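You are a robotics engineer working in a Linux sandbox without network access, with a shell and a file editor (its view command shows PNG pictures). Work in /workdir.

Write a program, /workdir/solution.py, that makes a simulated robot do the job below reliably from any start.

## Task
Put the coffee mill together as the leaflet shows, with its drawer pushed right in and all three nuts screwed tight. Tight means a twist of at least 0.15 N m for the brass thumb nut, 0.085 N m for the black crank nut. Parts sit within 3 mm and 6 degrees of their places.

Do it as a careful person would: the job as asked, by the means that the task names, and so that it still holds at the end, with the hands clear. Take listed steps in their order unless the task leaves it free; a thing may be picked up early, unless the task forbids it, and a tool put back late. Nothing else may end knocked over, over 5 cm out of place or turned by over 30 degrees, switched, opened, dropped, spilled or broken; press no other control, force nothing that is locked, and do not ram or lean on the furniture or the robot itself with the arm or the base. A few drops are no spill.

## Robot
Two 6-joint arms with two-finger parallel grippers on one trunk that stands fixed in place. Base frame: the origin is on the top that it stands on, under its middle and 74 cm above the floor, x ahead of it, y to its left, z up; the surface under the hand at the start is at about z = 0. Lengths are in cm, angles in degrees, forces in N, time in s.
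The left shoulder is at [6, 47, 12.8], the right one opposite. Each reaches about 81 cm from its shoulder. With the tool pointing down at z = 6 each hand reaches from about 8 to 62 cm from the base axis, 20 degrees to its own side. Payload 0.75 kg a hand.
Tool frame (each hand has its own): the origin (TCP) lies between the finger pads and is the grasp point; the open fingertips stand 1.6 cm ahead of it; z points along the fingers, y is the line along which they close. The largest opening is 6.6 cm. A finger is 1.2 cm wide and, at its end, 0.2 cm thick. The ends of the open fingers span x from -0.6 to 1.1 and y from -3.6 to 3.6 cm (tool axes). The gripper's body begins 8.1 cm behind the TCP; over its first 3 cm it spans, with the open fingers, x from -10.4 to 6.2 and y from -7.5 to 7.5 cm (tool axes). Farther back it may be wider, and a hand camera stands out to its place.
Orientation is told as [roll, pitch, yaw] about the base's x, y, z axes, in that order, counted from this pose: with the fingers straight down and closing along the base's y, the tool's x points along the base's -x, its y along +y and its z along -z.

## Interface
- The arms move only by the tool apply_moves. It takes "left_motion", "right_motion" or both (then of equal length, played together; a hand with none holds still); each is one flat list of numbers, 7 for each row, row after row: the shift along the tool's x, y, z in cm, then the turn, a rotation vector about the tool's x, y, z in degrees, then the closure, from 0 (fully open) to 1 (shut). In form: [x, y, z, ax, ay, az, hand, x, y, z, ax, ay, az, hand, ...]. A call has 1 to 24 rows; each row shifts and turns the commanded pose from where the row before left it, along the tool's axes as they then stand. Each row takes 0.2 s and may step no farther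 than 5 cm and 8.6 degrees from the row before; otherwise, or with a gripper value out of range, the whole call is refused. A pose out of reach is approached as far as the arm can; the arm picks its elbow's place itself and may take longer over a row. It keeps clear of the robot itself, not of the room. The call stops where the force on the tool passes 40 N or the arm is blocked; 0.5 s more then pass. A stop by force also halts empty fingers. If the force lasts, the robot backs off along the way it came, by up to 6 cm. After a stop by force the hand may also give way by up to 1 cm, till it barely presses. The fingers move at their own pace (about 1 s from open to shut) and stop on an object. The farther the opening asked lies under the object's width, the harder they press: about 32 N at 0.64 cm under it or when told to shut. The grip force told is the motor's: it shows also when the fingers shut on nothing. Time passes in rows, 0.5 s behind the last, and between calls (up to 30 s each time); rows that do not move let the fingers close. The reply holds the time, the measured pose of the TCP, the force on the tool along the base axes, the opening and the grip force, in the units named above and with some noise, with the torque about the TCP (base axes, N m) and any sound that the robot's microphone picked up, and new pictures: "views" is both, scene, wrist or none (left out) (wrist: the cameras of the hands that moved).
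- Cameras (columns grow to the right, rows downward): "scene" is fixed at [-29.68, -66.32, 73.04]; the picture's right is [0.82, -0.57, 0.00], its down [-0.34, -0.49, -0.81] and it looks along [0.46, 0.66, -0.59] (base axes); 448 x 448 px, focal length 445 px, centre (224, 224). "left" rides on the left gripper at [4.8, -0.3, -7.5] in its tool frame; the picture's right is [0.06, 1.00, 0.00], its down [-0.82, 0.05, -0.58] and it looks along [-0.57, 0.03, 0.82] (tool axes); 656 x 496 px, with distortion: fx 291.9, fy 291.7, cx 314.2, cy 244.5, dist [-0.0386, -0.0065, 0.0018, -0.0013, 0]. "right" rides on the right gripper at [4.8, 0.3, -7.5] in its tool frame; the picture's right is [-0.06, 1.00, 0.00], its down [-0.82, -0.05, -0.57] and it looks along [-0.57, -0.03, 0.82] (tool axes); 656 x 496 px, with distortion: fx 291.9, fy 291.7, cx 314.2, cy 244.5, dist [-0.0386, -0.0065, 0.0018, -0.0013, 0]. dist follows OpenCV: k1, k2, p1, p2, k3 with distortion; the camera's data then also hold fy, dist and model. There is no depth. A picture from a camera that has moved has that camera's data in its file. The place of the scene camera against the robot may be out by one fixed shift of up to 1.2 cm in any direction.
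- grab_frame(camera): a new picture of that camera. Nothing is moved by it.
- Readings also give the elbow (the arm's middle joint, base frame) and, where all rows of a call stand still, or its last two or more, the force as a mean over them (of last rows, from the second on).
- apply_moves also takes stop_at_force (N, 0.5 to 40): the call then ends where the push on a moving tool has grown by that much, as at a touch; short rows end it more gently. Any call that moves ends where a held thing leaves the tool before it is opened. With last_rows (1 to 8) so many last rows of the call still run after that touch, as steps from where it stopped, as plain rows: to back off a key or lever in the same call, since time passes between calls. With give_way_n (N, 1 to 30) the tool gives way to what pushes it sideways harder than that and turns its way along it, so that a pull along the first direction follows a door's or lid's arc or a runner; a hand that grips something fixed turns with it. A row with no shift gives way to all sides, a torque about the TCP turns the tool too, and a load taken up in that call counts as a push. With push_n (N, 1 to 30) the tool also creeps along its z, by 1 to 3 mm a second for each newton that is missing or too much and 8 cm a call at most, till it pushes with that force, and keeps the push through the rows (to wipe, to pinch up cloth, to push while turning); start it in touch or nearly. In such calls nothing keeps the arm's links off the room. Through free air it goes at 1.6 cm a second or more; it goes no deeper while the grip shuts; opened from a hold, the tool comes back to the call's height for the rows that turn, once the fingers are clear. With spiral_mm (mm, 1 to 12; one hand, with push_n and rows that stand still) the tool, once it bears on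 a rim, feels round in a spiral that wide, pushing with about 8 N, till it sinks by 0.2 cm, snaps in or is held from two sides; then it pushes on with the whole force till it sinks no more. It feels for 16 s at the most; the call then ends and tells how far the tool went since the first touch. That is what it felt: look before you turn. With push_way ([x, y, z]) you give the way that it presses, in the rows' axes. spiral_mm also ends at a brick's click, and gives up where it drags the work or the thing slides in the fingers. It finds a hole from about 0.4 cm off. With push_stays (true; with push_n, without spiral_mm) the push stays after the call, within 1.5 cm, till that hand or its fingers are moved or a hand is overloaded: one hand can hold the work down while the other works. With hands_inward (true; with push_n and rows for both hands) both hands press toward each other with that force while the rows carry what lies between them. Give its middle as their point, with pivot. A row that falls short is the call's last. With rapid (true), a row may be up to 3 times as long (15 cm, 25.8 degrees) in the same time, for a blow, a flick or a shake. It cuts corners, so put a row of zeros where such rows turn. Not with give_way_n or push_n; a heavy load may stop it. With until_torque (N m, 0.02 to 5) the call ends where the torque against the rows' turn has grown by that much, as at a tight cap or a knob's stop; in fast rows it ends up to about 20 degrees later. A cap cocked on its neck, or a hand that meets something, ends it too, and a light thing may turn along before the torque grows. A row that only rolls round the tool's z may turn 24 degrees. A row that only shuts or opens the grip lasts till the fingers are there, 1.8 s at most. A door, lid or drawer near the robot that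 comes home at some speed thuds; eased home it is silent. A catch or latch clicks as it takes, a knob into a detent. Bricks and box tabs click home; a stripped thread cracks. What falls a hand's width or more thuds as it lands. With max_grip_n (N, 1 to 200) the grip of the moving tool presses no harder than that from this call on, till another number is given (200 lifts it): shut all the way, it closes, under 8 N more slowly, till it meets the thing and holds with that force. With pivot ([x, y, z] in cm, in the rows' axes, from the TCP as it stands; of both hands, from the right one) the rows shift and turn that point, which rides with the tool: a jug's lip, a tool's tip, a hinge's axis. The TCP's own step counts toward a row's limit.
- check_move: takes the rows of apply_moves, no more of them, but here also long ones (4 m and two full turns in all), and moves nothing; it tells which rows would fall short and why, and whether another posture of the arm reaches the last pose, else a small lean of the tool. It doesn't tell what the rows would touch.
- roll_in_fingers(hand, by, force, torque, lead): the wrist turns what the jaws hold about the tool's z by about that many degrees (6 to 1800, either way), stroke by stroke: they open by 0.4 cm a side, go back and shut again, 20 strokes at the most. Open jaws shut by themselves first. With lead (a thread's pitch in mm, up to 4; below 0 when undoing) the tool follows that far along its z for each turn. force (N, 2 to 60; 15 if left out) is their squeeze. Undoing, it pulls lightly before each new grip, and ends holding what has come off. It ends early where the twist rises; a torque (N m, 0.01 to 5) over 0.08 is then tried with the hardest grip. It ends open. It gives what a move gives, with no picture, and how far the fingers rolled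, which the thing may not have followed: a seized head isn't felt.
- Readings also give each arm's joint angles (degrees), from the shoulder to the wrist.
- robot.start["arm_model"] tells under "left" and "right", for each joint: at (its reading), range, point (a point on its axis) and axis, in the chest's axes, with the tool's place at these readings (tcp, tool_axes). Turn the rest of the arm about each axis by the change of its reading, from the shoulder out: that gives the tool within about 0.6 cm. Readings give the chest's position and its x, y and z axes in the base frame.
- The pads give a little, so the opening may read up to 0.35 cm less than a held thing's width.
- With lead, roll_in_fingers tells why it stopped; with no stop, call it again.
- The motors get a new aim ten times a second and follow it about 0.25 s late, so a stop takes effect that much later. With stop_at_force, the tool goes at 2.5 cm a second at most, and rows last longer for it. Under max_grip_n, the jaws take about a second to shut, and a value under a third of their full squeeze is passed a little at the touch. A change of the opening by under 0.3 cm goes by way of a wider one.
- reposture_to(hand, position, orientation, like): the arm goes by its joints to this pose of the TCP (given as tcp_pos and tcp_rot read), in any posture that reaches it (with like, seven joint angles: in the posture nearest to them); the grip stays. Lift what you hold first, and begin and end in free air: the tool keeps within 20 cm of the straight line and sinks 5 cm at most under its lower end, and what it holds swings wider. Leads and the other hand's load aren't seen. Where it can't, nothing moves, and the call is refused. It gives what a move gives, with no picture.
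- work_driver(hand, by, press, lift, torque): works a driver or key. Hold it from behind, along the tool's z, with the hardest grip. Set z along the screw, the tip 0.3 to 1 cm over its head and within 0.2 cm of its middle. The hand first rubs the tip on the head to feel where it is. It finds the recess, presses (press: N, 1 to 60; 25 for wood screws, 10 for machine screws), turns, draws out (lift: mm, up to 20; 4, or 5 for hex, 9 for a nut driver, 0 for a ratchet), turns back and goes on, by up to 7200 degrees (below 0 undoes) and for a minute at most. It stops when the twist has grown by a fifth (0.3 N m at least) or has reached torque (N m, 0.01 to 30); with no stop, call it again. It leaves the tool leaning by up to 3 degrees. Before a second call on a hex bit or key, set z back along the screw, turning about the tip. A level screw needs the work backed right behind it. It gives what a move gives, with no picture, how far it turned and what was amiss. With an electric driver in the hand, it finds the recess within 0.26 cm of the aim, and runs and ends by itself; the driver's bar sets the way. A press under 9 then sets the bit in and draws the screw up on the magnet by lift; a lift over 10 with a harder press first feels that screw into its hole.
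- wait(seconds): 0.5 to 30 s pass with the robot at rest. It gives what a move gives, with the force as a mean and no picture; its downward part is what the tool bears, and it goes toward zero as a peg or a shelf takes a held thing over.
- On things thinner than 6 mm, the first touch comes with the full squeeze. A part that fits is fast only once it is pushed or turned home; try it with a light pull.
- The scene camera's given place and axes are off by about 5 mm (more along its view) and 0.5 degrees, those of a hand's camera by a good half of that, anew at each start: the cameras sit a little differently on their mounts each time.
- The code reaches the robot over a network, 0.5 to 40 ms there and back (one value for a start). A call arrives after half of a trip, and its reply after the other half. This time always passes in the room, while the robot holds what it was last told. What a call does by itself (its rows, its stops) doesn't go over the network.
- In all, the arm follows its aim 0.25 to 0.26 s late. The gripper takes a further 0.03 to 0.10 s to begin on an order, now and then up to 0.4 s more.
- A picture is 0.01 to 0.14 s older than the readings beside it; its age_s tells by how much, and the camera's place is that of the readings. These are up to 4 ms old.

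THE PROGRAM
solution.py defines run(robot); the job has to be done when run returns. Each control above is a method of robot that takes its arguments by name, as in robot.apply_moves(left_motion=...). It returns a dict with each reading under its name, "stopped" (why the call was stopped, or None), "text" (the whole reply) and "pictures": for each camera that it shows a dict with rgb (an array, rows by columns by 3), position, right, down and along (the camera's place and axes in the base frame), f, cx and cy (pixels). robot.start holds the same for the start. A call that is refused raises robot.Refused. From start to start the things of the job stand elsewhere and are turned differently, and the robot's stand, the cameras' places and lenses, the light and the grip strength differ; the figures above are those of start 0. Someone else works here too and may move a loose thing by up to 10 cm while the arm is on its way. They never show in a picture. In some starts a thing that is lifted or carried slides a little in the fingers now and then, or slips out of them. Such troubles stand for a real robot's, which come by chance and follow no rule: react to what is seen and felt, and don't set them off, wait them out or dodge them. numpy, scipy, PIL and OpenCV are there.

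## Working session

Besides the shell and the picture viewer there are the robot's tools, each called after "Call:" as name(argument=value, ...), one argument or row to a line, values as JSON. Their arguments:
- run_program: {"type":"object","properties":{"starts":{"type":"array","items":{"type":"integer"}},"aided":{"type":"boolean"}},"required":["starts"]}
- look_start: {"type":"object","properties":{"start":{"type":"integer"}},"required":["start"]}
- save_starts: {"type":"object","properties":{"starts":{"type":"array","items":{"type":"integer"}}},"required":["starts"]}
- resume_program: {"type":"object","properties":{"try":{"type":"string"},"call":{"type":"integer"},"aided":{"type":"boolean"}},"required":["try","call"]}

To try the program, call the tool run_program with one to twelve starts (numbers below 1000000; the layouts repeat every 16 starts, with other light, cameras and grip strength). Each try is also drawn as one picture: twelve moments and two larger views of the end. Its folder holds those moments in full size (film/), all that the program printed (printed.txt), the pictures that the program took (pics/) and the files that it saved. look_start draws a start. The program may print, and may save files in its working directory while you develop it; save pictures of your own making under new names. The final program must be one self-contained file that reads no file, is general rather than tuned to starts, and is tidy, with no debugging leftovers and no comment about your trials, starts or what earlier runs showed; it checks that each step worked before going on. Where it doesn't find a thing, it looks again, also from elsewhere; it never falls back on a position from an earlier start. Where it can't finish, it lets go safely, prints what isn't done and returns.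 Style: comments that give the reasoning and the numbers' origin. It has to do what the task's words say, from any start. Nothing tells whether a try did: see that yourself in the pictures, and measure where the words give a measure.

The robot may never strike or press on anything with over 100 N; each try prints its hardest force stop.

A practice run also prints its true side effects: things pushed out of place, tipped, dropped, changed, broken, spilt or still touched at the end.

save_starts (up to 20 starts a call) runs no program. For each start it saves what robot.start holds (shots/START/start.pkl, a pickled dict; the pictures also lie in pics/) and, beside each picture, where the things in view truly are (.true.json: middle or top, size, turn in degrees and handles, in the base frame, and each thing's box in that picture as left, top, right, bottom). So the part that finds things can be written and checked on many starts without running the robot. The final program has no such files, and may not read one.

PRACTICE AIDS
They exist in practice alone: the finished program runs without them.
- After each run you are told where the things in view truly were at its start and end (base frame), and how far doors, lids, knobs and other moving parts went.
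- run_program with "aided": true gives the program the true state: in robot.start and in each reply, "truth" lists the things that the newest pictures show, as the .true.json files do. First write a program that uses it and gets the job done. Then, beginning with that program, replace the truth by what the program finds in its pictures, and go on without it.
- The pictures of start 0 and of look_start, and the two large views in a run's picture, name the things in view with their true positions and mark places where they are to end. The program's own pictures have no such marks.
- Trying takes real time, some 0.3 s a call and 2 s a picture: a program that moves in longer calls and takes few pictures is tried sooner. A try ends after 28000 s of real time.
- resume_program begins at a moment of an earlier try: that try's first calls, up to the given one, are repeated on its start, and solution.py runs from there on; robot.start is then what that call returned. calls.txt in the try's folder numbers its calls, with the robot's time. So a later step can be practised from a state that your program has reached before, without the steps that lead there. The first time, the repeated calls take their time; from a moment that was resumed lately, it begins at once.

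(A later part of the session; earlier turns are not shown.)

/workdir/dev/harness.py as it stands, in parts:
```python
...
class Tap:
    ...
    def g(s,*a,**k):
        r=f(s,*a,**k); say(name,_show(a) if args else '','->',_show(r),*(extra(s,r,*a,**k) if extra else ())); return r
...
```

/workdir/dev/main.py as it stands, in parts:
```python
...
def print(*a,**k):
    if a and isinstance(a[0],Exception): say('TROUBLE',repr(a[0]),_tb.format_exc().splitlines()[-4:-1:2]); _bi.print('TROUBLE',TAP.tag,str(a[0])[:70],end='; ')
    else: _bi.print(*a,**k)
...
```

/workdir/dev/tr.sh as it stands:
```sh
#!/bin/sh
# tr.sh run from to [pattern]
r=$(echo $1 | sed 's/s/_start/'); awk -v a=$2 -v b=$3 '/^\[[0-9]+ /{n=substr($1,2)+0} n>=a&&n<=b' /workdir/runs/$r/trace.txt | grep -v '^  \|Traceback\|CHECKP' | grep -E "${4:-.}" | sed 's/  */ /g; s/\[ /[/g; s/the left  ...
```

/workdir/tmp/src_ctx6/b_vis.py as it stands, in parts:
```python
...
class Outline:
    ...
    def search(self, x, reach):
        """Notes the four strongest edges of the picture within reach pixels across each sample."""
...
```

```bash
cd /workdir; awk '{if($2>m)m=$2}END{print "maxmem",m}' tmp/mon.txt; sed -n '20p;100p;200p' tmp/mon.txt; pkill -f 'seq 400'; for r in 1 3 4 5 6 8 9 10; do echo == $r; W=130 dev/tr.sh 022s$r 0 9999 'ENTER|GAP' | sed 's/TRUE.*TRUE/../' | head -12; done
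```

```text
maxmem 2512
00:23:44 2023 3.54 1.18 0.52 3/165 7196 17
00:43:54 1545 0.42 0.92 0.96 1/150 7951 11
== 1
[135 160] ENTER [-17.08 -0.06 1.35] [0.28 0.8 -0.46] .. [18.9, 3.1] y-115 t0 z0.0
[151 173] ENTER [-16.6 -0.13 1.05] [-0.06 -0.73 0.56] .. [18.9, 3.1] y-115 t0 z0.0
[165 184] ENTER [-17.47 -0.11 1.47] [-0. 1.6 0.31] .. [18.9, 3.1] y-115 t0 z0.0
[182 198] ENTER [-17.15 -0.39 1.42] [-0.21 1.3 0.46] .. [18.9, 3.1] y-115 t0 z0.0
[198 211] ENTER [-17.16 0.01 1.42] [-0.05 1.4 -0.06] .. [18.9, 3.1] y-115 t0 z0.0
[214 224] ENTER [-17.18 -0.33 1.52] [0. 1.74 0.27] .. [18.9, 3.1] y-115 t0 z0.0
[235 240] ENTER [-15.69 -0.12 1.41] [-0.29 1.26 0.08] .. [18.9, 3.1] y-115 t0 z0.0
[250 254] GAP 5.101 .. [18.9, 3.1] y-115 t0 z0.0
[271 271] GAP 0.095 .. [18.9, 3.1] y-115 t0 z0.0
== 3
[122 141] ENTER [-15.5 0.08 1.35] [-0.16 1.16 -0.35] .. [19.4, 4.1] y-110 t0 z0.0
[138 154] GAP 5.544 .. [19.4, 4.1] y-110 t0 z0.0
[161 175] GAP 0.113 .. [19.4, 4.1] y-110 t0 z0.0
== 4
[124 145] ENTER [-15.39 -0.09 1.33] [-0.23 0.94 0.04] .. [19.8, 3.3] y-114 t0 z0.0
[138 157] GAP 5.319 .. [19.8, 3.3] y-114 t0 z0.0
[160 176] GAP 0.157 .. [19.8, 3.3] y-114 t0 z0.0
[175 189] GAP 0.169 .. [19.8, 3.3] y-114 t0 z0.0
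[191 202] GAP 0.163 .. [19.8, 3.3] y-114 t0 z0.0
[211 227] GAP 0.402 .. [19.8, 3.3] y-114 t0 z0.0
[225 239] GAP 0.125 .. [19.8, 3.3] y-114 t0 z0.0
== 5
[129 154] ENTER [-15.31 0.07 1.39] [0.06 1.44 -0.01] .. [21.1, 3.2] y-114 t0 z0.0
[142 164] GAP 6.926 .. [21.1, 3.2] y-114 t0 z0.0
[165 184] GAP 0.123 .. [21.1, 3.2] y-114 t0 z0.0
== 6
[146 169] ENTER [-17.1 -0.3 1.49] [-0.54 1.51 0.14] .. [20.9, 3.1] y-114 t0 z0.0
[160 180] ENTER [-18.06 -0.03 1.52] [0.26 6.78 -0.29] .. [20.9, 3.1] y-114 t0 z0.0
[177 194] ENTER [-17.05 -0.09 1.44] [-0.17 1.11 0.58] .. [20.9, 3.1] y-114 t0 z0.0
[192 206] ENTER [-16.66 -0.13 1.45] [-0.08 1.38 -0.19] .. [20.9, 3.1] y-114 t0 z0.0
[207 219] ENTER [-16.88 0.24 1.28] [0. 0.51 0.21] .. [20.9, 3.1] y-114 t0 z0.0
[224 234] ENTER [-16.83 -0.37 1.3 ] [-0.17 0.5 0.31] .. [21.0, 3.1] y-114 t0 z0.0
[243 249] ENTER [-16.88 -0.08 1.42] [-0.13 1.12 -0.41] .. [21.0, 3.1] y-114 t0 z0.0
[259 262] ENTER [-16.99 -0.29 1.37] [-0.39 1.24 0.11] .. [21.0, 3.1] y-114 t0 z0.0
[281 281] ENTER [-15.44 0.01 1.47] [-0.28 1.88 -0.02] .. [21.0, 3.1] y-114 t0 z0.0
[297 297] GAP 5.433 .. [21.3, 3.2] y-116 t0 z0.0
[319 316] GAP 0.124 .. [21.3, 3.2] y-116 t0 z0.0
== 8
[126 150] ENTER [-16.9 -0.07 1.27] [0.35 0.46 -0.1 ] .. [20.5, -0.6] y-121 t0 z0.0
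[145 166] ENTER [-15.49 -0.1 1.33] [0.01 1.35 0.18] .. [20.5, -0.6] y-121 t0 z0.0
[158 179] GAP 5.201 .. [20.5, -0.6] y-121 t0 z0.0
[180 198] GAP 0.196 .. [20.5, -0.6] y-121 t0 z0.0
[194 211] GAP 0.080 .. [20.5, -0.6] y-121 t0 z0.0
== 9
[121 142] ENTER [-16.65 -0.18 1.18] [-0.37 -0.21 1.88] .. [19.4, 0.2] y-122 t0 z0.0
[143 160] ENTER [-15.36 -0.19 1.27] [-0.32 0.43 0.85] .. [19.4, 0.2] y-122 t0 z0.0
[157 172] GAP 5.272 .. [19.4, 0.2] y-122 t0 z0.0
[178 190] GAP 0.217 .. [19.4, 0.2] y-122 t0 z0.0
[193 203] GAP 0.225 .. [19.4, 0.2] y-122 t0 z0.0
[209 216] GAP 0.227 .. [19.4, 0.2] y-122 t0 z0.0
[229 240] GAP 0.200 .. [19.4, 0.2] y-122 t0 z0.0
[243 252] GAP 0.232 .. [19.4, 0.2] y-122 t0 z0.0
[258 264] GAP 0.208 .. [19.4, 0.2] y-122 t0 z0.0
[272 276] GAP 0.233 .. [19.4, 0.2] y-122 t0 z0.0
[294 301] GAP 0.216 .. [19.4, 0.1] y-122 t0 z0.0
[308 313] GAP 0.219 .. [19.4, 0.1] y-122 t0 z0.0
== 10
[126 144] ENTER [-15.49 -0.15 1.39] [-0.47 1.06 0.2 ] .. [20.1, 3.4] y-113 t0 z0.0
[140 156] GAP 5.124 .. [20.1, 3.4] y-113 t0 z0.0
[161 174] GAP 0.123 .. [20.1, 3.4] y-113 t0 z0.0
```

```bash
cd /workdir; W=170 dev/tr.sh 022s1 112 236 | grep -v 'check_load' | sed 's/-> //' | grep -v sight; echo; W=170 dev/tr.sh 022s6 130 282 | grep -v 'check_load' | sed 's/-> //' | grep -v sight | grep -v ENTER
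```

```text
[129 156] glide True (0,) [-0.09 -0.02 0.05 -0.15 -0.06 -0.13] F [-0. 3. 5.] TRUE [6.7, 8.7] y-115 t2 z1.2
[134 160] glide False (0,) [-1.34 0.65 -0.07 0.24 -0. -0.68] F [-2. 10. -1.] TRUE [7.2, 8.5] y-116 t1 z1.2
[135 160] ENTER [-17.08 -0.06 1.35] [0.28 0.8 -0.46] TRUE [7.2, 8.5] y-116 t1 z1.2 TRUE [18.9, 3.1] y-115 t0 z0.0
[146 169] glide True (0,) [-0.03 0.07 0.09 0.21 0.19 -0.47] F [-1. -3. 5.] TRUE [6.8, 8.7] y-115 t2 z1.2
[150 173] glide False (0,) [-1.21 0.49 0.03 -0.02 0.08 -0.1 ] F [-2. 8. 5.] TRUE [7.3, 8.4] y-115 t1 z1.1
[151 173] ENTER [-16.6 -0.13 1.05] [-0.06 -0.73 0.56] TRUE [7.3, 8.4] y-115 t1 z1.1 TRUE [18.9, 3.1] y-115 t0 z0.0
[162 182] glide True (0,) [-0.12 -0.03 0.02 -0.19 0.1 0.05] F [0. 6. 4.] TRUE [6.8, 8.8] y-115 t1 z1.2
[164 184] glide False (0,) [-1.71 0.76 0.01 0.22 0.13 -0.29] F [-2. 5. 2.] TRUE [6.9, 8.7] y-115 t1 z1.2
[165 184] ENTER [-17.47 -0.11 1.47] [-0. 1.6 0.31] TRUE [6.9, 8.7] y-115 t1 z1.2 TRUE [18.9, 3.1] y-115 t0 z0.0
[176 193] glide True (0,) [-0.09 -0.06 0.07 -0.17 0. -0.2 ] F [-1. -2. 4.] TRUE [6.7, 8.6] y-115 t2 z1.2
[181 198] glide False (0,) [-1.45 0.55 -0. 0.03 0.25 -0.18] F [-5. -4. 0.] TRUE [7.1, 8.3] y-115 t1 z1.2
[182 198] ENTER [-17.15 -0.39 1.42] [-0.21 1.3 0.46] TRUE [7.1, 8.3] y-115 t1 z1.2 TRUE [18.9, 3.1] y-115 t0 z0.0
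[194 208] glide True (0,) [-0.03 -0.01 0.08 -0.02 0.07 -0.02] F [0. 6. 2.] TRUE [6.9, 8.9] y-115 t2 z1.2
[197 211] glide False (0,) [-1.45 0.6 -0.05 -0.09 0.01 -0.35] F [-3. -4. 4.] TRUE [7.2, 8.7] y-115 t1 z1.2
[198 211] ENTER [-17.16 0.01 1.42] [-0.05 1.4 -0.06] TRUE [7.2, 8.7] y-115 t1 z1.2 TRUE [18.9, 3.1] y-115 t0 z0.0
[210 221] glide True (0,) [0.01 0. 0.11 0.01 0.01 0.08] F [-1. 0. 4.] TRUE [6.8, 8.5] y-115 t2 z1.2
[213 224] glide False (0,) [-1.47 0.63 0.06 0.18 0.04 0. ] F [-3. 3. 5.] TRUE [7.1, 8.3] y-115 t2 z1.2
[214 224] ENTER [-17.18 -0.33 1.52] [0. 1.74 0.27] TRUE [7.1, 8.3] y-115 t2 z1.2 TRUE [18.9, 3.1] y-115 t0 z0.0
[215 225] TROUBLE Trouble('the drawer does not go in') [' ~~~~~~~~~~~~~~~~~^^^^^', ' raise Trouble("the drawer does not go in")']
[227 234] glide True (0,) [-0.07 -0.05 0.1 -0.2 -0.03 -0.39] F [-0. -2. 5.] TRUE [6.8, 8.6] y-115 t1 z1.2
[234 240] glide True (0,) [-0.04 0.04 -0.06 -0.08 -0.04 0.03] F [0. 9. -2.] TRUE [8.6, 7.9] y-115 t0 z1.2
[235 240] ENTER [-15.69 -0.12 1.41] [-0.29 1.26 0.08] TRUE [8.6, 7.9] y-115 t0 z1.2 TRUE [18.9, 3.1] y-115 t0 z0.0

[142 166] glide True (0,) [0. -0.04 0.07 -0.21 -0.01 0.27] F [-2. -1. 5.] TRUE [8.8, 8.5] y-114 t2 z1.2
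[145 169] glide False (0,) [-1.45 0.55 0.02 -0.08 0.37 -0.43] F [-0. 8. 1.] TRUE [9.1, 8.2] y-114 t2 z1.2
[157 178] glide False (0,) [-0.41 0.14 0.2 -0.06 0.14 0.07] F [-1. 7. 1.] TRUE [8.4, 8.7] y-114 t7 z0.5
[159 180] glide False (0,) [-2.17 0.92 0.04 0.11 0.28 0.1 ] F [-4. 6. 4.] TRUE [8.3, 8.6] y-114 t7 z0.3
[173 192] glide False (0,) [-0.12 -0.05 0.03 -0.13 0.08 -0.13] F [-3. -3. 4.] TRUE [8.6, 8.6] y-114 t1 z1.2
[176 194] glide False (0,) [-1.26 0.53 -0.02 -0.06 0.27 0.37] F [-3. 10. 3.] TRUE [9.2, 8.4] y-114 t1 z1.2
[188 204] glide True (0,) [0.14 -0.16 0.16 -0.16 0.2 0.09] F [1. 9. -1.] TRUE [8.7, 8.3] y-114 t2 z1.3
[191 206] glide False (0,) [-1.25 0.47 0.05 0.05 0. -0.02] F [-2. 7. 4.] TRUE [9.1, 8.2] y-114 t2 z1.2
[201 215] glide True (0,) [-0.04 -0.03 0.08 -0.19 -0.1 -0.13] F [-1. 3. 2.] TRUE [8.9, 8.7] y-114 t2 z1.2
[206 219] glide False (0,) [-1.37 0.63 -0.08 0.18 0.06 0.15] F [-2. 9. -2.] TRUE [9.3, 8.6] y-114 t1 z1.2
[218 229] glide True (0,) [-0.11 0. 0.01 -0.22 -0.06 0.06] F [-2. -2. 6.] TRUE [8.6, 8.4] y-114 t1 z1.2
[223 234] glide False (0,) [-1.33 0.52 -0.06 0.1 0.02 -0.27] F [-3. 5. -5.] TRUE [9.1, 8.1] y-114 t1 z1.2
[225 235] TROUBLE Trouble('the drawer does not go in') [' ~~~~~~~~~~~~~~~~~^^^^^', ' raise Trouble("the drawer does not go in")']
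[236 244] glide True (0,) [0.02 -0.13 0.1 -0.13 0.18 -0.11] F [-0. 8. 0.] TRUE [8.6, 8.4] y-114 t2 z1.3
[242 249] glide False (0,) [-1.16 0.45 -0.05 0.07 0.19 -0.16] F [-4. -1. -2.] TRUE [9.1, 8.2] y-114 t1 z1.2
[255 260] glide True (0,) [-0.01 -0.06 0.05 -0.17 -0.15 -0.01] F [0. 5. 3.] TRUE [8.8, 8.4] y-114 t2 z1.2
[258 262] glide False (0,) [-1.46 0.53 -0.06 -0.25 0.21 -0.35] F [-3. -2. 6.] TRUE [9.1, 8.2] y-114 t1 z1.2
[270 272] glide True (0,) [0.04 -0.02 0.15 0.07 0.22 0.16] F [0. 8. -1.] TRUE [8.9, 8.6] y-114 t2 z1.2
[280 281] glide True (0,) [-0.06 -0.04 -0. -0.21 0.22 0.02] F [-2. 3. -2.] TRUE [10.6, 7.8] y-114 t1 z1.2
```

```bash
cd /workdir; python dev/show.py -zDRAWER,CASE 022s1:135,151,165,198 && python - <<'E'
from PIL import Image
print(Image.open('/workdir/tmp/m.png').size)
E
```

```text
(916, 1200)
```

View /workdir/tmp/m.png

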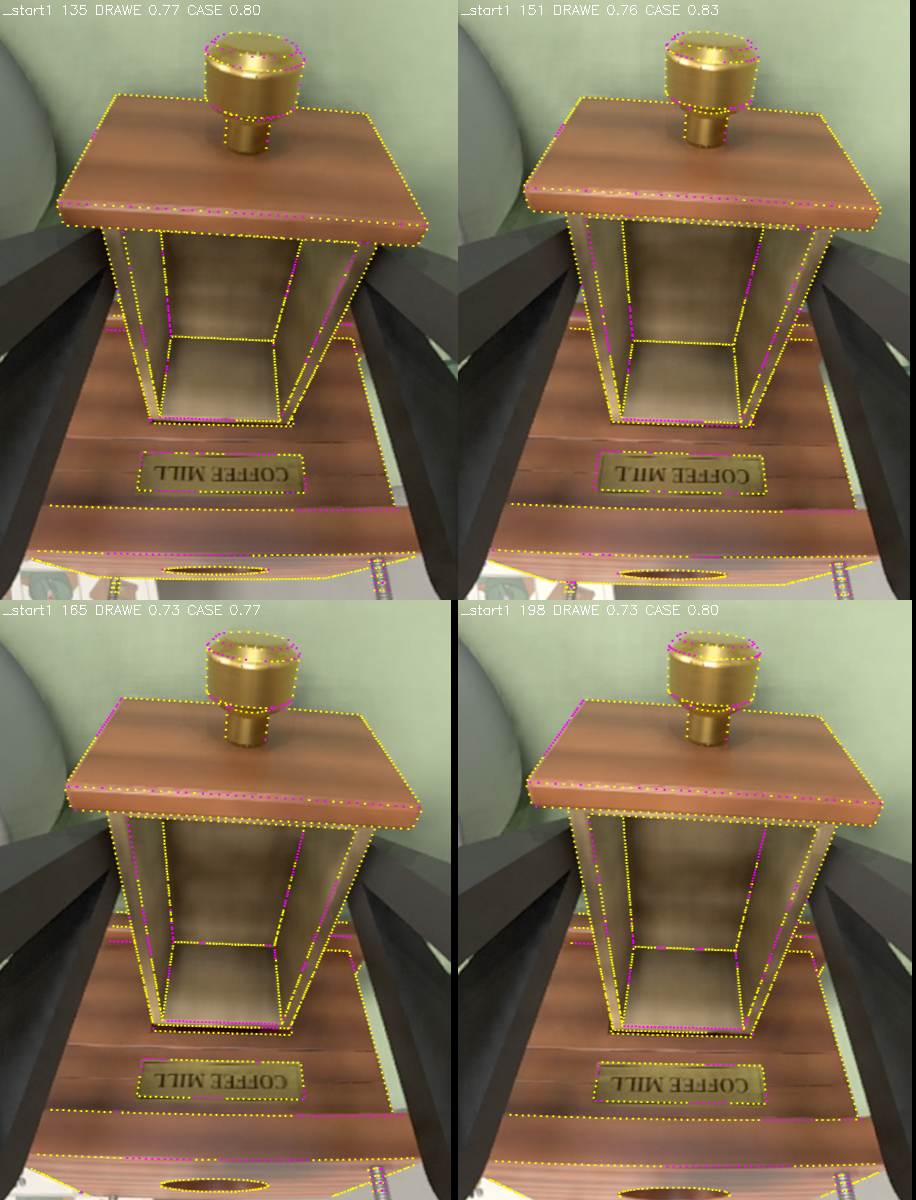

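```bash
cd /workdir; a=$(grep 'DONE hopper' runs/022_start3/trace.txt | sed 's/\[\([0-9]*\).*/\1/'); W=200 dev/tr.sh 022s3 $a $((a+190)) | sed 's/-> //' | head -70
```

```text
[330 341] sight (18.95 -0.05 0.02 y-0.8 t0.2) 0.82 TRUE [18.1, 0.4] y-90 t0 z0.0
[330 341] inspect fit 0.82/863 [0.04 -0. 0.07 -0.55 -0.3 0.13] hopper (0.03 -0.03 10.07 y-44.9 t0.6) TRUE [18.1, 0.4] y135 t0 z10.0
[330 341] inspect fit 0.73/181 [0. -0. -0.01 -0.37 0.25 -0.21] spindle (0.01 -0.04 6.34 y30.7 t0.4) TRUE [18.1, 0.4] y-149 t0 z6.3
[330 341] check_seat left hopper True (19.00 -0.11 10.09 y-45.7 t0.5)
[330 341] DONE hopper cpu 45
[335 352] reach_for right (0.00 0.00 2.68 y75.0 t0.0)
[336 352] spot right thumb nut 0.09 (3.24 -9.03 0.12 y0.1 t0.0) 0.83 TRUE [2.6, -8.8] y-94 t0 z0.0
[339 355] glide True (1.1, 1.5) [0.08 0.02 1.11 -0.28 0.1 -0.22] F [1. 1. 4.]
[340 355] spot right thumb nut 0.03 (3.21 -9.04 0.20 y0.4 t0.0) 0.75 TRUE [2.6, -8.8] y-94 t0 z0.0
[344 359] glide True (0,) [-0.01 -0.15 -0.08 0.1 0.06 0.1 ] F [-1. 3. 4.]
[347 362] check_load fit 0.75/158 [0.03 -0.02 0.03 0.07 -0.17 0.35] w1.94 grasp [-0.09 -0.03 2.62] TRUE [2.6, -8.9] y-94 t1 z2.6
[353 366] check_load fit 0.70/152 [0. 0.01 -0.03 0.17 -0.57 -0.12] w1.94 grasp [-0.11 -0.03 2.59] TRUE [12.5, 6.1] y-50 t1 z12.4
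[353 366] sight (18.96 -0.12 0.18 y-0.9 t0.6) 0.86 TRUE [18.1, 0.4] y-90 t0 z0.0
[360 373] glide False (1.55,) [0. 0.06 1.7 0.05 -0.12 -0.14] F [-2. -20. -6.] TRUE [12.5, 6.1] y-50 t1 z12.0
[360 373] line_up (13.44 5.63 13.12 y118.5 t1.3)
[361 376] press None {} (13.44 5.78 14.38 y118.3 t0.8) F [1. 10. 14.] TRUE [12.5, 6.2] y-50 t2 z11.5 []
[362 387] STOP SANK; the commanded pose is now the measured one
[362 387] press None {'spiral_mm': 4} (13.36 5.91 13.92 y118.7 t0.5) F [2. 16. 9.] TRUE [12.4, 6.3] y-48 t14 z10.9 ['went: [-0.08, 0.16, -0.46]', 'SANK; ']
[372 403] sight (18.97 -0.12 -0.01 y-0.9 t0.2) 0.76 TRUE [18.1, 0.4] y-90 t0 z0.0
[380 411] glide True (0.5,) [0.09 -0.01 0.42 -0.12 -0.2 0.11] F [2. -6. 1.]
[382 417] STROKE [-0.02 0.09 0.38] 0.420 1.820 159.716 [-0.17 0.04 -0.01] [-1. -0. 0.] [] TRUE [12.2, 6.5] y-9 t32 z10.5 TRUE [18.1, 0.4] y-149 t0 z6.3 TRUE [18.1, 0.4] y-90 t0 z0.0
[385 424] DRIFT [0.04 0.1 0.42] 0.420 0.000
[389 426] sight (18.95 -0.12 -0.06 y-1.0 t0.2) 0.75 TRUE [18.1, 0.4] y-90 t0 z0.0
[398 435] glide True (0.42,) [-0.07 0.04 0.43 0.04 0.04 -0.11] F [1. -3. 4.]
[399 438] TROUBLE Trouble('the thumb nut is not on its thread') [' ~~~~~~~~~~~~^^^^^^^^^^^^^^^^^^^^^^^', ' raise Trouble(f"the {nut.name} is not on its thread")']
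[409 452] seek thumb nut None (9.31 5.56 0.00 y-1.7 t0.0) TRUE [7.7, 5.8] y87 t81 z-0.6
[413 458] reach_for left (-0.45 0.78 2.39 y-60.0 t35.0)
[414 458] spot left thumb nut inf None 0.27 TRUE [7.7, 5.8] y87 t81 z-0.6
[421 466] seek thumb nut None (9.02 5.70 -0.03 y0.8 t0.0) TRUE [7.7, 5.8] y87 t81 z-0.6
[427 473] reach_for left (-0.33 -0.00 2.65 y-180.0 t12.0)
[428 473] spot left thumb nut 0.69 (9.70 5.77 -0.04 y0.6 t0.0) 0.66 TRUE [7.7, 5.8] y87 t81 z-0.6
[431 476] glide False (1.1, 1.5) [-0.54 0.56 13.27 -5.1 0.5 -0.4 ] F [2. 2. 3.]
[435 487] reach_for left (-0.45 0.45 2.54 y-45.0 t24.0)
[436 487] spot left thumb nut inf None 0.21 TRUE [7.7, 5.8] y87 t81 z-0.6
[443 496] seek thumb nut None (9.22 5.76 -0.04 y1.1 t0.0) TRUE [7.7, 5.8] y87 t81 z-0.6
[446 501] reach_for left (-0.32 0.56 2.54 y-60.0 t24.0)
[447 501] spot left thumb nut inf None 0.39 TRUE [7.7, 5.8] y87 t81 z-0.6
[454 510] seek thumb nut None (8.83 5.79 -0.01 y-0.8 t0.0) TRUE [7.7, 5.8] y87 t81 z-0.6
[460 517] reach_for left (-0.33 -0.00 2.65 y-180.0 t12.0)
[461 517] spot left thumb nut 0.77 (9.60 5.74 -0.01 y0.5 t0.0) 0.45 TRUE [7.7, 5.8] y87 t81 z-0.6
[464 521] glide False (1.1, 1.5) [-0.73 0.67 13.36 -6.35 0.61 -0.17] F [3. 3. 3.]
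[468 532] reach_for left (-0.64 0.64 2.39 y-45.0 t35.0)
[469 532] spot left thumb nut inf None 0.22 TRUE [7.7, 5.8] y87 t81 z-0.6
[469 532] TROUBLE Trouble('the thumb nut could not be picked up') [' ~~~~~~~~~^^^^^^^^^^^^^^^^^^^^^', ' raise Trouble(f"the {thing.name} could not be picked up")']
[517 585] seek thumb nut None (8.85 5.87 0.00 y0.2 t0.0) TRUE [0.3, -16.4] y-70 t0 z0.0
```

```bash
cd /workdir; a=$(grep 'DONE case' runs/022_start4/trace.txt | sed 's/\[\([0-9]*\).*/\1/'); W=200 dev/tr.sh 022s4 $a $((a+190)) | sed 's/-> //' | head -70
```

```text
[249 264] sight (18.68 0.07 0.05 y-0.9 t0.2) 0.82 TRUE [18.4, -0.1] y-92 t0 z0.0
[249 264] move_case (18.64 0.18 0.00 y0.7 t0.0) None (18.66 0.05 0.00 y-0.9 t0.0) TRUE [18.4, -0.1] y-92 t0 z0.0
[249 264] DONE case back in its place cpu 41
[251 267] reach_for left (-0.34 -0.09 7.48 y-165.0 t0.0)
[252 267] spot left spindle 0.15 (4.60 27.30 0.44 y63.9 t0.0) 0.71 TRUE [4.7, 27.3] y-115 t0 z0.7
[255 270] glide True (1.1, 1.5) [0.03 -0.01 1.08 -0.19 -0.02 -0.1 ] F [-0. -1. 4.]
[256 270] spot left spindle 0.11 (4.59 27.18 0.59 y65.7 t0.0) 0.73 TRUE [4.7, 27.3] y-115 t0 z0.7
[261 276] glide True (0,) [0.11 -0.01 -0.02 -0.14 -0.11 -0.06] F [1. 1. 2.]
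[264 278] check_load fit 0.71/350 [-0.06 0.02 0.05 0.39 0.64 -0.79] w0.99 grasp [0.29 -0.03 7.43] TRUE [4.9, 27.4] y-114 t0 z3.3
[268 282] check_load fit 0.70/354 [0.03 -0. -0.02 -0. -0.19 0.02] w0.99 grasp [0.29 -0.03 7.4 ] TRUE [18.5, -0.2] y-92 t0 z10.8
[268 282] sight (18.60 0.10 0.04 y-1.1 t0.3) 0.86 TRUE [18.4, -0.1] y-92 t0 z0.0
[272 286] glide True (3.9,) [0.09 0. 3.93 0.08 -0.16 -0.04] F [4. -19. 2.] TRUE [18.5, 0.0] y-92 t1 z10.3
[273 286] check_load fit 0.68/355 [0. 0. -0. -0.05 -0.03 -0.02] w0.99 grasp [0.29 -0.03 7.4 ] TRUE [18.5, 0.0] y-92 t1 z10.3
[273 286] sight (18.62 0.10 0.05 y-1.1 t0.3) 0.84 TRUE [18.4, -0.1] y-92 t0 z0.0
[280 294] glide True (3.9,) [-0.03 0.01 3.65 0.09 0.03 0. ] F [4. -16. 2.] TRUE [18.4, 0.0] y-92 t0 z10.0
[280 294] line_up (18.61 -0.22 13.85 y-76.9 t0.6)
[282 296] glide True (2.5, 1.2) [-0.02 -0.01 2.48 -0.01 0. 0. ] F [2. -8. -2.] TRUE [18.4, 0.0] y-92 t0 z8.9
[283 296] check_load fit 0.69/351 [0. 0. -0. -0.05 -0.07 -0.14] w0.99 grasp [0.29 -0.02 7.4 ] TRUE [18.4, 0.0] y-92 t0 z8.9
[283 296] sight (18.66 0.06 0.02 y-1.1 t0.4) 0.90 TRUE [18.4, -0.1] y-92 t0 z0.0
[286 299] glide True (1.35,) [0. 0.07 1.43 0.04 0.11 0.11] F [2. -9. 2.] TRUE [18.4, 0.1] y-92 t1 z7.8
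[286 299] line_up (18.61 -0.21 13.82 y-77.1 t0.7)
[287 301] press None {} (18.67 -0.40 14.86 y-77.1 t1.2) F [3. -13. 10.] TRUE [18.5, -0.2] y-92 t3 z7.3 []
[288 318] press None {'spiral_mm': 4} (18.82 -0.86 14.38 y-77.5 t1.8) F [-3. 2. 9.] TRUE [18.6, -0.8] y-88 t11 z7.1 ['went: [0.16, -0.45, -0.46]']
[289 320] press None {} (18.83 -0.86 14.38 y-77.5 t1.8) F [-3. 4. 8.] TRUE [18.6, -0.8] y-87 t11 z7.1 []
[290 336] press None {'spiral_mm': 6} (18.60 -0.37 14.03 y-76.7 t1.6) F [2. -8. 5.] TRUE [18.4, -0.3] y-87 t8 z7.2 ['went: [-0.23, 0.48, -0.33]']
[294 340] sight (18.63 0.11 0.05 y-1.1 t0.2) 0.78 TRUE [18.4, -0.1] y-92 t0 z0.0
[294 340] inspect fit 0.36/275 [0.02 0.08 0.36 -0.38 0.49 -0.11] spindle (-0.08 0.02 6.76 y89.9 t0.6) TRUE [18.8, -3.7] y-139 t69 z7.0
[296 341] sight (18.62 0.11 0.07 y-1.1 t0.2) 0.79 TRUE [18.4, -0.1] y-92 t0 z0.0
[296 341] inspect fit 0.34/235 [0.05 0.03 0.09 -1.48 1.16 0.31] spindle (-0.03 0.05 6.49 y90.3 t1.9) TRUE [18.8, -3.7] y-139 t69 z7.0
[296 341] check_seat left spindle False (18.58 0.14 6.57 y89.2 t1.8)
[303 348] glide True (0, 1) [-0.01 -0.04 0.07 0. 0. -0.01] F [-1. -0. 4.]
[304 350] TROUBLE Trouble('the spindle does not sit right') [' ~~~~~~~~~~^^^^^^^^^^^^^^^^^^^^^^^^^^^^^^^^^^^', ' raise Trouble(f"the {part.name} does not sit right")']
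[314 364] seek spindle None (-9.81 6.69 0.73 y0.6 t0.0) TRUE [18.8, -3.7] y-139 t69 z7.0
```

```bash
cd /workdir; cat > dev/ins.py <<'E'
"""ins.py runs: insertion attempts per part"""
import sys,re,numpy as np,collections
out=collections.defaultdict(list)
for run in sys.argv[1:]:
    seq=[]; goal=None; g=None
    for l in open('/workdir/runs/%s/trace.txt'%run.replace('s','_start')):
        m=re.search(r'glide\s+-> (\w+) \([^)]*\) \[([^\]]*)\] F \[([^\]]*)\]',l)
        if m: g=(m[1][0],np.array(m[2].split(),float))
        m=re.search(r'line_up\s+-> \(([^y]*)y',l)
        if m: goal=np.array(m[1].split(),float); new=True
        m=re.search(r'press\s+-> None (\{[^}]*\}) \(([^y]*)y.*?(?:TRUE \[[^\]]*\] y\S+ t(\d+) z(\S+))?(?: \[|$)',l)
        if m and goal is not None:
            p=np.array(m[2].split(),float)-goal; t=re.search(r'TRUE \[[^\]]*\] y\S+ t(\d+) z(\S+)',l)
            if new: seq.append('|%s(%.0f,%.0f)'%(g[0],*(100*g[1][:2]))); new=False
            k=m[1]; k='S' if 'spiral' in k else 'T' if 'turn' in k else 'p'
            seq.append('%s%.2f(%.0f,%.0f)t%s'%(k,p[2],100*p[0],100*p[1],t[1] if t else '?'))
        m=re.search(r'DONE (\D*?)(?: None| -?\d| fit| cpu)',l)
        if m:
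            if seq: out[m[1].replace('first ','').replace('second ','')].append(run+' '+' '.join(seq))
            seq=[]; goal=None
    if seq: out['unfinished'].append(run+' '+' '.join(seq[:14]))
for k,v in out.items(): print('==',k); print('\n'.join(v))
E
python dev/ins.py 018s0 018s6 021s0 021s2 021s3 021s5 021s7 022s1 022s3 022s4 022s5 022s6 022s8 022s10 | cut -c1-220
```

```text
== spindle
018s0 |T(-1,5) p-0.02(-2,2)t0
018s6 |T(-1,5) p-0.02(4,-3)t1
021s0 |T(4,-2) p0.66(-10,-11)t1 p0.01(-5,-21)t1
021s2 |T(-0,-2) p-0.12(4,-5)t0
021s3 |T(2,-3) p-0.18(4,-2)t0
021s5 |T(2,2) p-0.22(-2,-17)t0
021s7 |T(-3,1) p-0.21(-1,-10)t1
022s1 |T(-5,4) p-0.08(5,-8)t1
022s3 |T(-1,3) p-0.18(1,-4)t0
022s5 |F(4,-3) p-0.12(3,-15)t0
022s6 |T(-5,4) p-0.09(4,-18)t0
022s8 |T(-2,1) p-0.13(4,-9)t0
022s10 |T(0,7) p-0.21(0,2)t1
== ring burr
018s0 |T(5,3) p0.43(-7,4)t2 p0.10(-4,-1)t0
018s6 |T(-0,2) p0.14(-1,1)t0
021s0 |T(-2,-3) p1.35(1,-3)t1 S0.51(-1,5)t1
021s2 |T(0,1) p0.49(0,-3)t1
021s3 |T(-2,4) p1.07(-2,11)t7 p1.04(-2,12)t7 S0.57(-4,14)t15
021s5 |F(-4,-4) p0.51(1,-3)t1
021s7 |T(6,-2) p0.35(5,-10)t1
022s1 |T(-6,-2) p1.15(0,-4)t6 S0.75(2,9)t15
022s3 |T(2,1) p0.37(-7,4)t4
022s5 |T(1,3) p0.40(-1,1)t0
022s6 |T(0,6) p0.54(-1,2)t0
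022s8 |T(9,2) p0.69(-3,6)t3
022s10 |T(-4,-3) p0.41(-8,-2)t1
== hopper
018s0 |T(-1,1) p0.05(-1,-1)t0
018s6 |T(-8,-3) p0.11(-4,-10)t0
021s0 |T(1,0) p0.10(3,-1)t0
021s2 |T(1,-1) p0.09(6,-2)t0
021s3 |T(5,-2) p0.80(-14,-3)t4 p0.78(-14,-3)t4 S0.63(-14,-20)t6 S0.55(-9,-4)t5 |T(5,-2) p0.68(-16,-8)t4 S0.39(-35,-11)t6 S-0.01(-14,-2)t0
021s5 |T(-4,1) p0.08(10,-2)t0
021s7 |T(-1,-0) p0.08(-2,-2)t0
022s1 |T(-4,-3) p0.96(2,-1)t1 p0.06(7,0)t0
022s3 |T(-1,3) p0.09(4,3)t0
022s5 |T(-3,-1) p0.10(10,-7)t0
022s6 |F(2,-0) p0.10(1,-2)t0
022s8 |F(0,-5) p2.30(-5,-4)t0 S1.70(-38,36)t2 p1.70(-40,43)t2 S0.41(-134,93)t6 p0.26(-128,74)t6 |F(0,-5) p0.12(10,-8)t1
022s10 |T(-5,-3) p0.07(-3,0)t0
== thumb nut
018s0 |T(-2,-0) p0.65(-1,-4)t0
018s0 |T(-3,-2) p0.75(1,-5)t0
018s6 |T(-0,0) p0.82(4,4)t0
018s6 |T(1,5) p0.85(13,0)t0
021s0 |T(8,-1) p0.77(-1,-5)t0
021s0 |T(-3,1) p0.85(3,-7)t0
021s2 |T(-4,-3) p0.85(-3,3)t0
021s2 |T(2,-1) p0.81(1,-7)t0
021s3 |T(-1,7) p1.21(1,-2)t0 S0.75(3,-9)t0
021s3 |T(3,1) p0.86(3,-10)t0
021s5 |T(-6,6) p0.84(-2,1)t0
021s5 |T(1,-3) p1.26(-2,-4)t0 S0.81(-5,-12)t0
021s7 |T(-5,1) p0.79(-8,3)t0
021s7 |T(-6,-1) p0.80(-8,-1)t0
022s1 |T(1,3) p0.84(-4,0)t0
022s1 |T(-2,-5) p0.80(0,-6)t0
022s6 |T(-4,-2) p0.85(0,-4)t0
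022s6 |T(-5,-5) p0.79(2,-7)t0
022s8 |T(2,3) p0.87(1,-6)t0
022s8 |T(3,-5) p0.83(8,-6)t0
== bush
018s0 |T(1,-1) p0.72(5,12)t1 p0.72(5,11)t1 S-0.04(-1,-19)t1
018s6 |T(4,1) p0.23(-2,11)t1
021s0 |T(4,3) p0.78(0,5)t3 p0.78(-1,4)t3 S-0.02(4,-4)t0
021s2 |T(-5,-4) p0.01(1,-2)t2
021s7 |T(-0,-1) p0.38(-6,7)t2 p-0.04(-4,8)t0
022s1 |T(3,-6) p0.06(4,3)t1
022s6 |T(-3,1) p0.69(-3,-2)t2 p0.70(-3,-2)t2 S-0.13(5,12)t0
022s8 |T(4,2) p0.84(4,13)t0 p0.84(4,12)t0 S0.07(3,-15)t1
== cover
018s0 |T(3,-3) p0.12(4,-8)t0
018s6 |F(0,1) p0.11(-6,5)t0
021s0 |T(9,3) p0.08(5,6)t0
021s2 |T(-1,-3) p0.13(-2,-1)t0
021s7 |T(-1,-7) p0.10(-3,5)t0
022s1 |T(2,-7) p0.13(-4,-5)t0
022s6 |F(1,2) p0.10(1,-5)t0
022s8 |T(1,4) p0.04(-6,5)t0
== collar
018s0 |T(0,-3) p1.61(2,2)t2 p1.61(2,2)t3 T-0.21(5,-11)t2
018s6 |F(-4,4) p-0.21(-1,3)t1
021s0 |T(-2,7) p1.54(0,6)t1 p1.54(1,7)t2 T-0.20(-5,3)t1
021s2 |T(-3,-1) p1.62(-10,4)t1 p1.62(-11,1)t1 T-0.11(-25,-9)t1
021s7 |T(-1,0) p1.66(-2,6)t4 p1.53(1,12)t6 T-0.20(-13,12)t1
022s1 |F(2,-4) p1.68(8,17)t1 p1.68(6,9)t1 T1.66(-5,15)t1 T0.45(14,23)t3 p-0.21(14,23)t3
022s6 |T(-1,1) p-0.19(1,8)t1
022s8 |T(4,2) p1.55(-5,2)t1 p1.55(-5,2)t1 T-0.21(-23,-7)t0
== crank
018s0 |T(-2,-1) p1.05(-3,-5)t2 T1.03(5,-16)t3 T1.07(-11,-20)t3 T0.10(-25,-24)t0
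018s6 |T(-3,3) p-0.01(-3,3)t1
021s0 |T(2,8) p0.83(-4,5)t2 T0.01(-15,1)t2
021s2 |T(3,-3) p0.93(6,0)t1 T0.91(2,9)t1 T0.91(-3,-4)t0 T0.92(-2,1)t0 S0.23(-4,16)t1
021s7 |T(3,-1) p1.00(3,5)t0 T0.04(-7,2)t0
022s1 |T(-3,-3) p1.00(-2,1)t0 T0.99(-17,2)t1 T0.97(-6,-12)t2 T0.83(-17,-7)t3 S0.58(2,31)t12 S0.13(20,66)t11 |T(-0,-1) p0.98(-3,-4)t1 T0.98(-43,-26)t1 T0.00(-13,-16)t2
022s6 |T(1,-3) p0.05(-2,-6)t1
022s8 |F(3,4) p1.00(5,5)t0 T0.98(-20,12)t1 T0.78(3,12)t6 T-0.08(-8,5)t3
== crank nut
018s0 |T(-3,-1) p1.02(-2,-3)t2 S0.50(-28,-36)t2
018s6 |F(4,5) p1.55(1,0)t14 S0.92(0,42)t1 p0.90(-1,44)t1 S0.74(-10,11)t1
021s0 |T(5,2) p0.94(6,3)t2 S0.46(22,-12)t2
021s2 |T(1,3) p0.71(-2,11)t0
021s7 |F(-3,1) p0.93(1,-1)t0 S0.39(-4,0)t0
022s1 |T(1,-3) p0.74(2,4)t6
022s6 |T(-1,-3) p1.08(3,3)t6 S0.71(-1,-25)t1
022s8 |T(-2,-1) p0.73(-3,-3)t0
== unfinished
022s3 |F(0,6) p1.26(0,15)t2 S0.80(-8,28)t14
022s4 |T(0,7) p1.04(6,-19)t3 S0.56(21,-65)t11 p0.56(22,-65)t11 S0.21(-1,-16)t8
```

```bash
cd /workdir; for r in 018s0 018s6 021s0 021s2 021s7 022s1 022s6 022s8; do W=130 dev/tr.sh $r 0 9999 'spot .* collar' | sed "s/^/$r /" | cut -c1-140;  W=230 dev/tr.sh $r 0 9999 'inspect.* spindle' | tail -4 | head -3 | sed 's/.*spindle (//; s/^.* y\(.*\) t.*) TRUE.* y\(.*\) t.*/ sp \1 true \2;/' | tr -d '\n'; echo; done
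```

```text
018s0 [474 615] spot right collar -> 0.26 (19.04 -30.96 -0.23 y15.8 t0.0) 0.77 TRUE [18.8, -30.9] y-74 t0 z0.0
018s0 [477 617] spot right collar -> 0.03 (19.02 -30.98 -0.17 y15.7 t0.0) 0.74 TRUE [18.8, -30.9] y-74 t0 z0.0
 sp 90.1 true 32; sp 89.9 true 32; sp 92.4 true 51;
018s6 [455 574] spot right collar -> 0.22 (23.00 -29.78 -0.18 y20.8 t0.0) 0.84 TRUE [23.8, -29.6] y-99 t0 z0.0
018s6 [459 578] spot right collar -> 0.01 (23.01 -29.79 -0.14 y20.9 t0.0) 0.83 TRUE [23.8, -29.6] y-99 t0 z0.0
 sp -151.2 true 31; sp -150.6 true 31; sp -148.4 true 30;
021s0 [688 842] spot right collar -> 0.22 (19.03 -30.95 -0.22 y15.3 t0.0) 0.74 TRUE [18.8, -30.9] y-74 t0 z0.0
021s0 [691 844] spot right collar -> 0.02 (19.01 -30.94 -0.16 y15.5 t0.0) 0.70 TRUE [18.8, -30.9] y-74 t0 z0.0
 sp 88.3 true 27; sp 88.3 true 27; sp 88.7 true 10;
021s2 [719 868] spot right collar -> 0.19 (24.05 -31.43 -0.11 y25.9 t0.0) 0.87 TRUE [23.4, -31.6] y-65 t0 z0.0
021s2 [723 871] spot right collar -> 0.04 (24.09 -31.44 -0.07 y25.9 t0.0) 0.84 TRUE [23.4, -31.6] y-65 t0 z0.0
 sp 87.1 true -91; sp 88.2 true -91; sp 88.4 true -108;
021s7 [658 822] spot right collar -> 0.13 (19.95 -30.51 -0.19 y14.8 t0.0) 0.81 TRUE [19.5, -30.8] y-76 t0 z0.0
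021s7 [662 825] spot right collar -> 0.03 (19.93 -30.48 -0.15 y14.7 t0.0) 0.72 TRUE [19.5, -30.8] y-76 t0 z0.0
 sp -30.9 true -105; sp -29.9 true -105; sp -30.4 true -127;
022s1 [693 840] spot right collar -> 0.19 (20.49 -26.27 -0.02 y27.5 t0.0) 0.83 TRUE [20.5, -26.7] y-92 t0 z0.0
022s1 [697 843] spot right collar -> 0.03 (20.50 -26.24 -0.01 y27.5 t0.0) 0.80 TRUE [20.5, -26.7] y-92 t0 z0.0
 sp -152.9 true 85; sp -154.2 true 85; sp -154.8 true 93;
022s6 [726 850] spot right collar -> 0.16 (22.94 -29.85 -0.21 y20.8 t0.0) 0.88 TRUE [23.8, -29.6] y-99 t0 z0.0
022s6 [730 854] spot right collar -> 0.01 (22.94 -29.84 -0.18 y20.8 t0.0) 0.80 TRUE [23.8, -29.6] y-99 t0 z0.0
 sp -152.3 true 27; sp -151.8 true 27; sp -152.9 true 27;
022s8 [760 986] spot right collar -> 0.21 (23.76 -32.86 -0.05 y31.1 t0.0) 0.76 TRUE [23.7, -33.0] y-58 t0 z0.0
022s8 [764 989] spot right collar -> 0.03 (23.74 -32.84 -0.03 y31.3 t0.0) 0.76 TRUE [23.7, -33.0] y-58 t0 z0.0
 sp 88.7 true -38; sp 89.1 true -51; sp 88.6 true -46;
```

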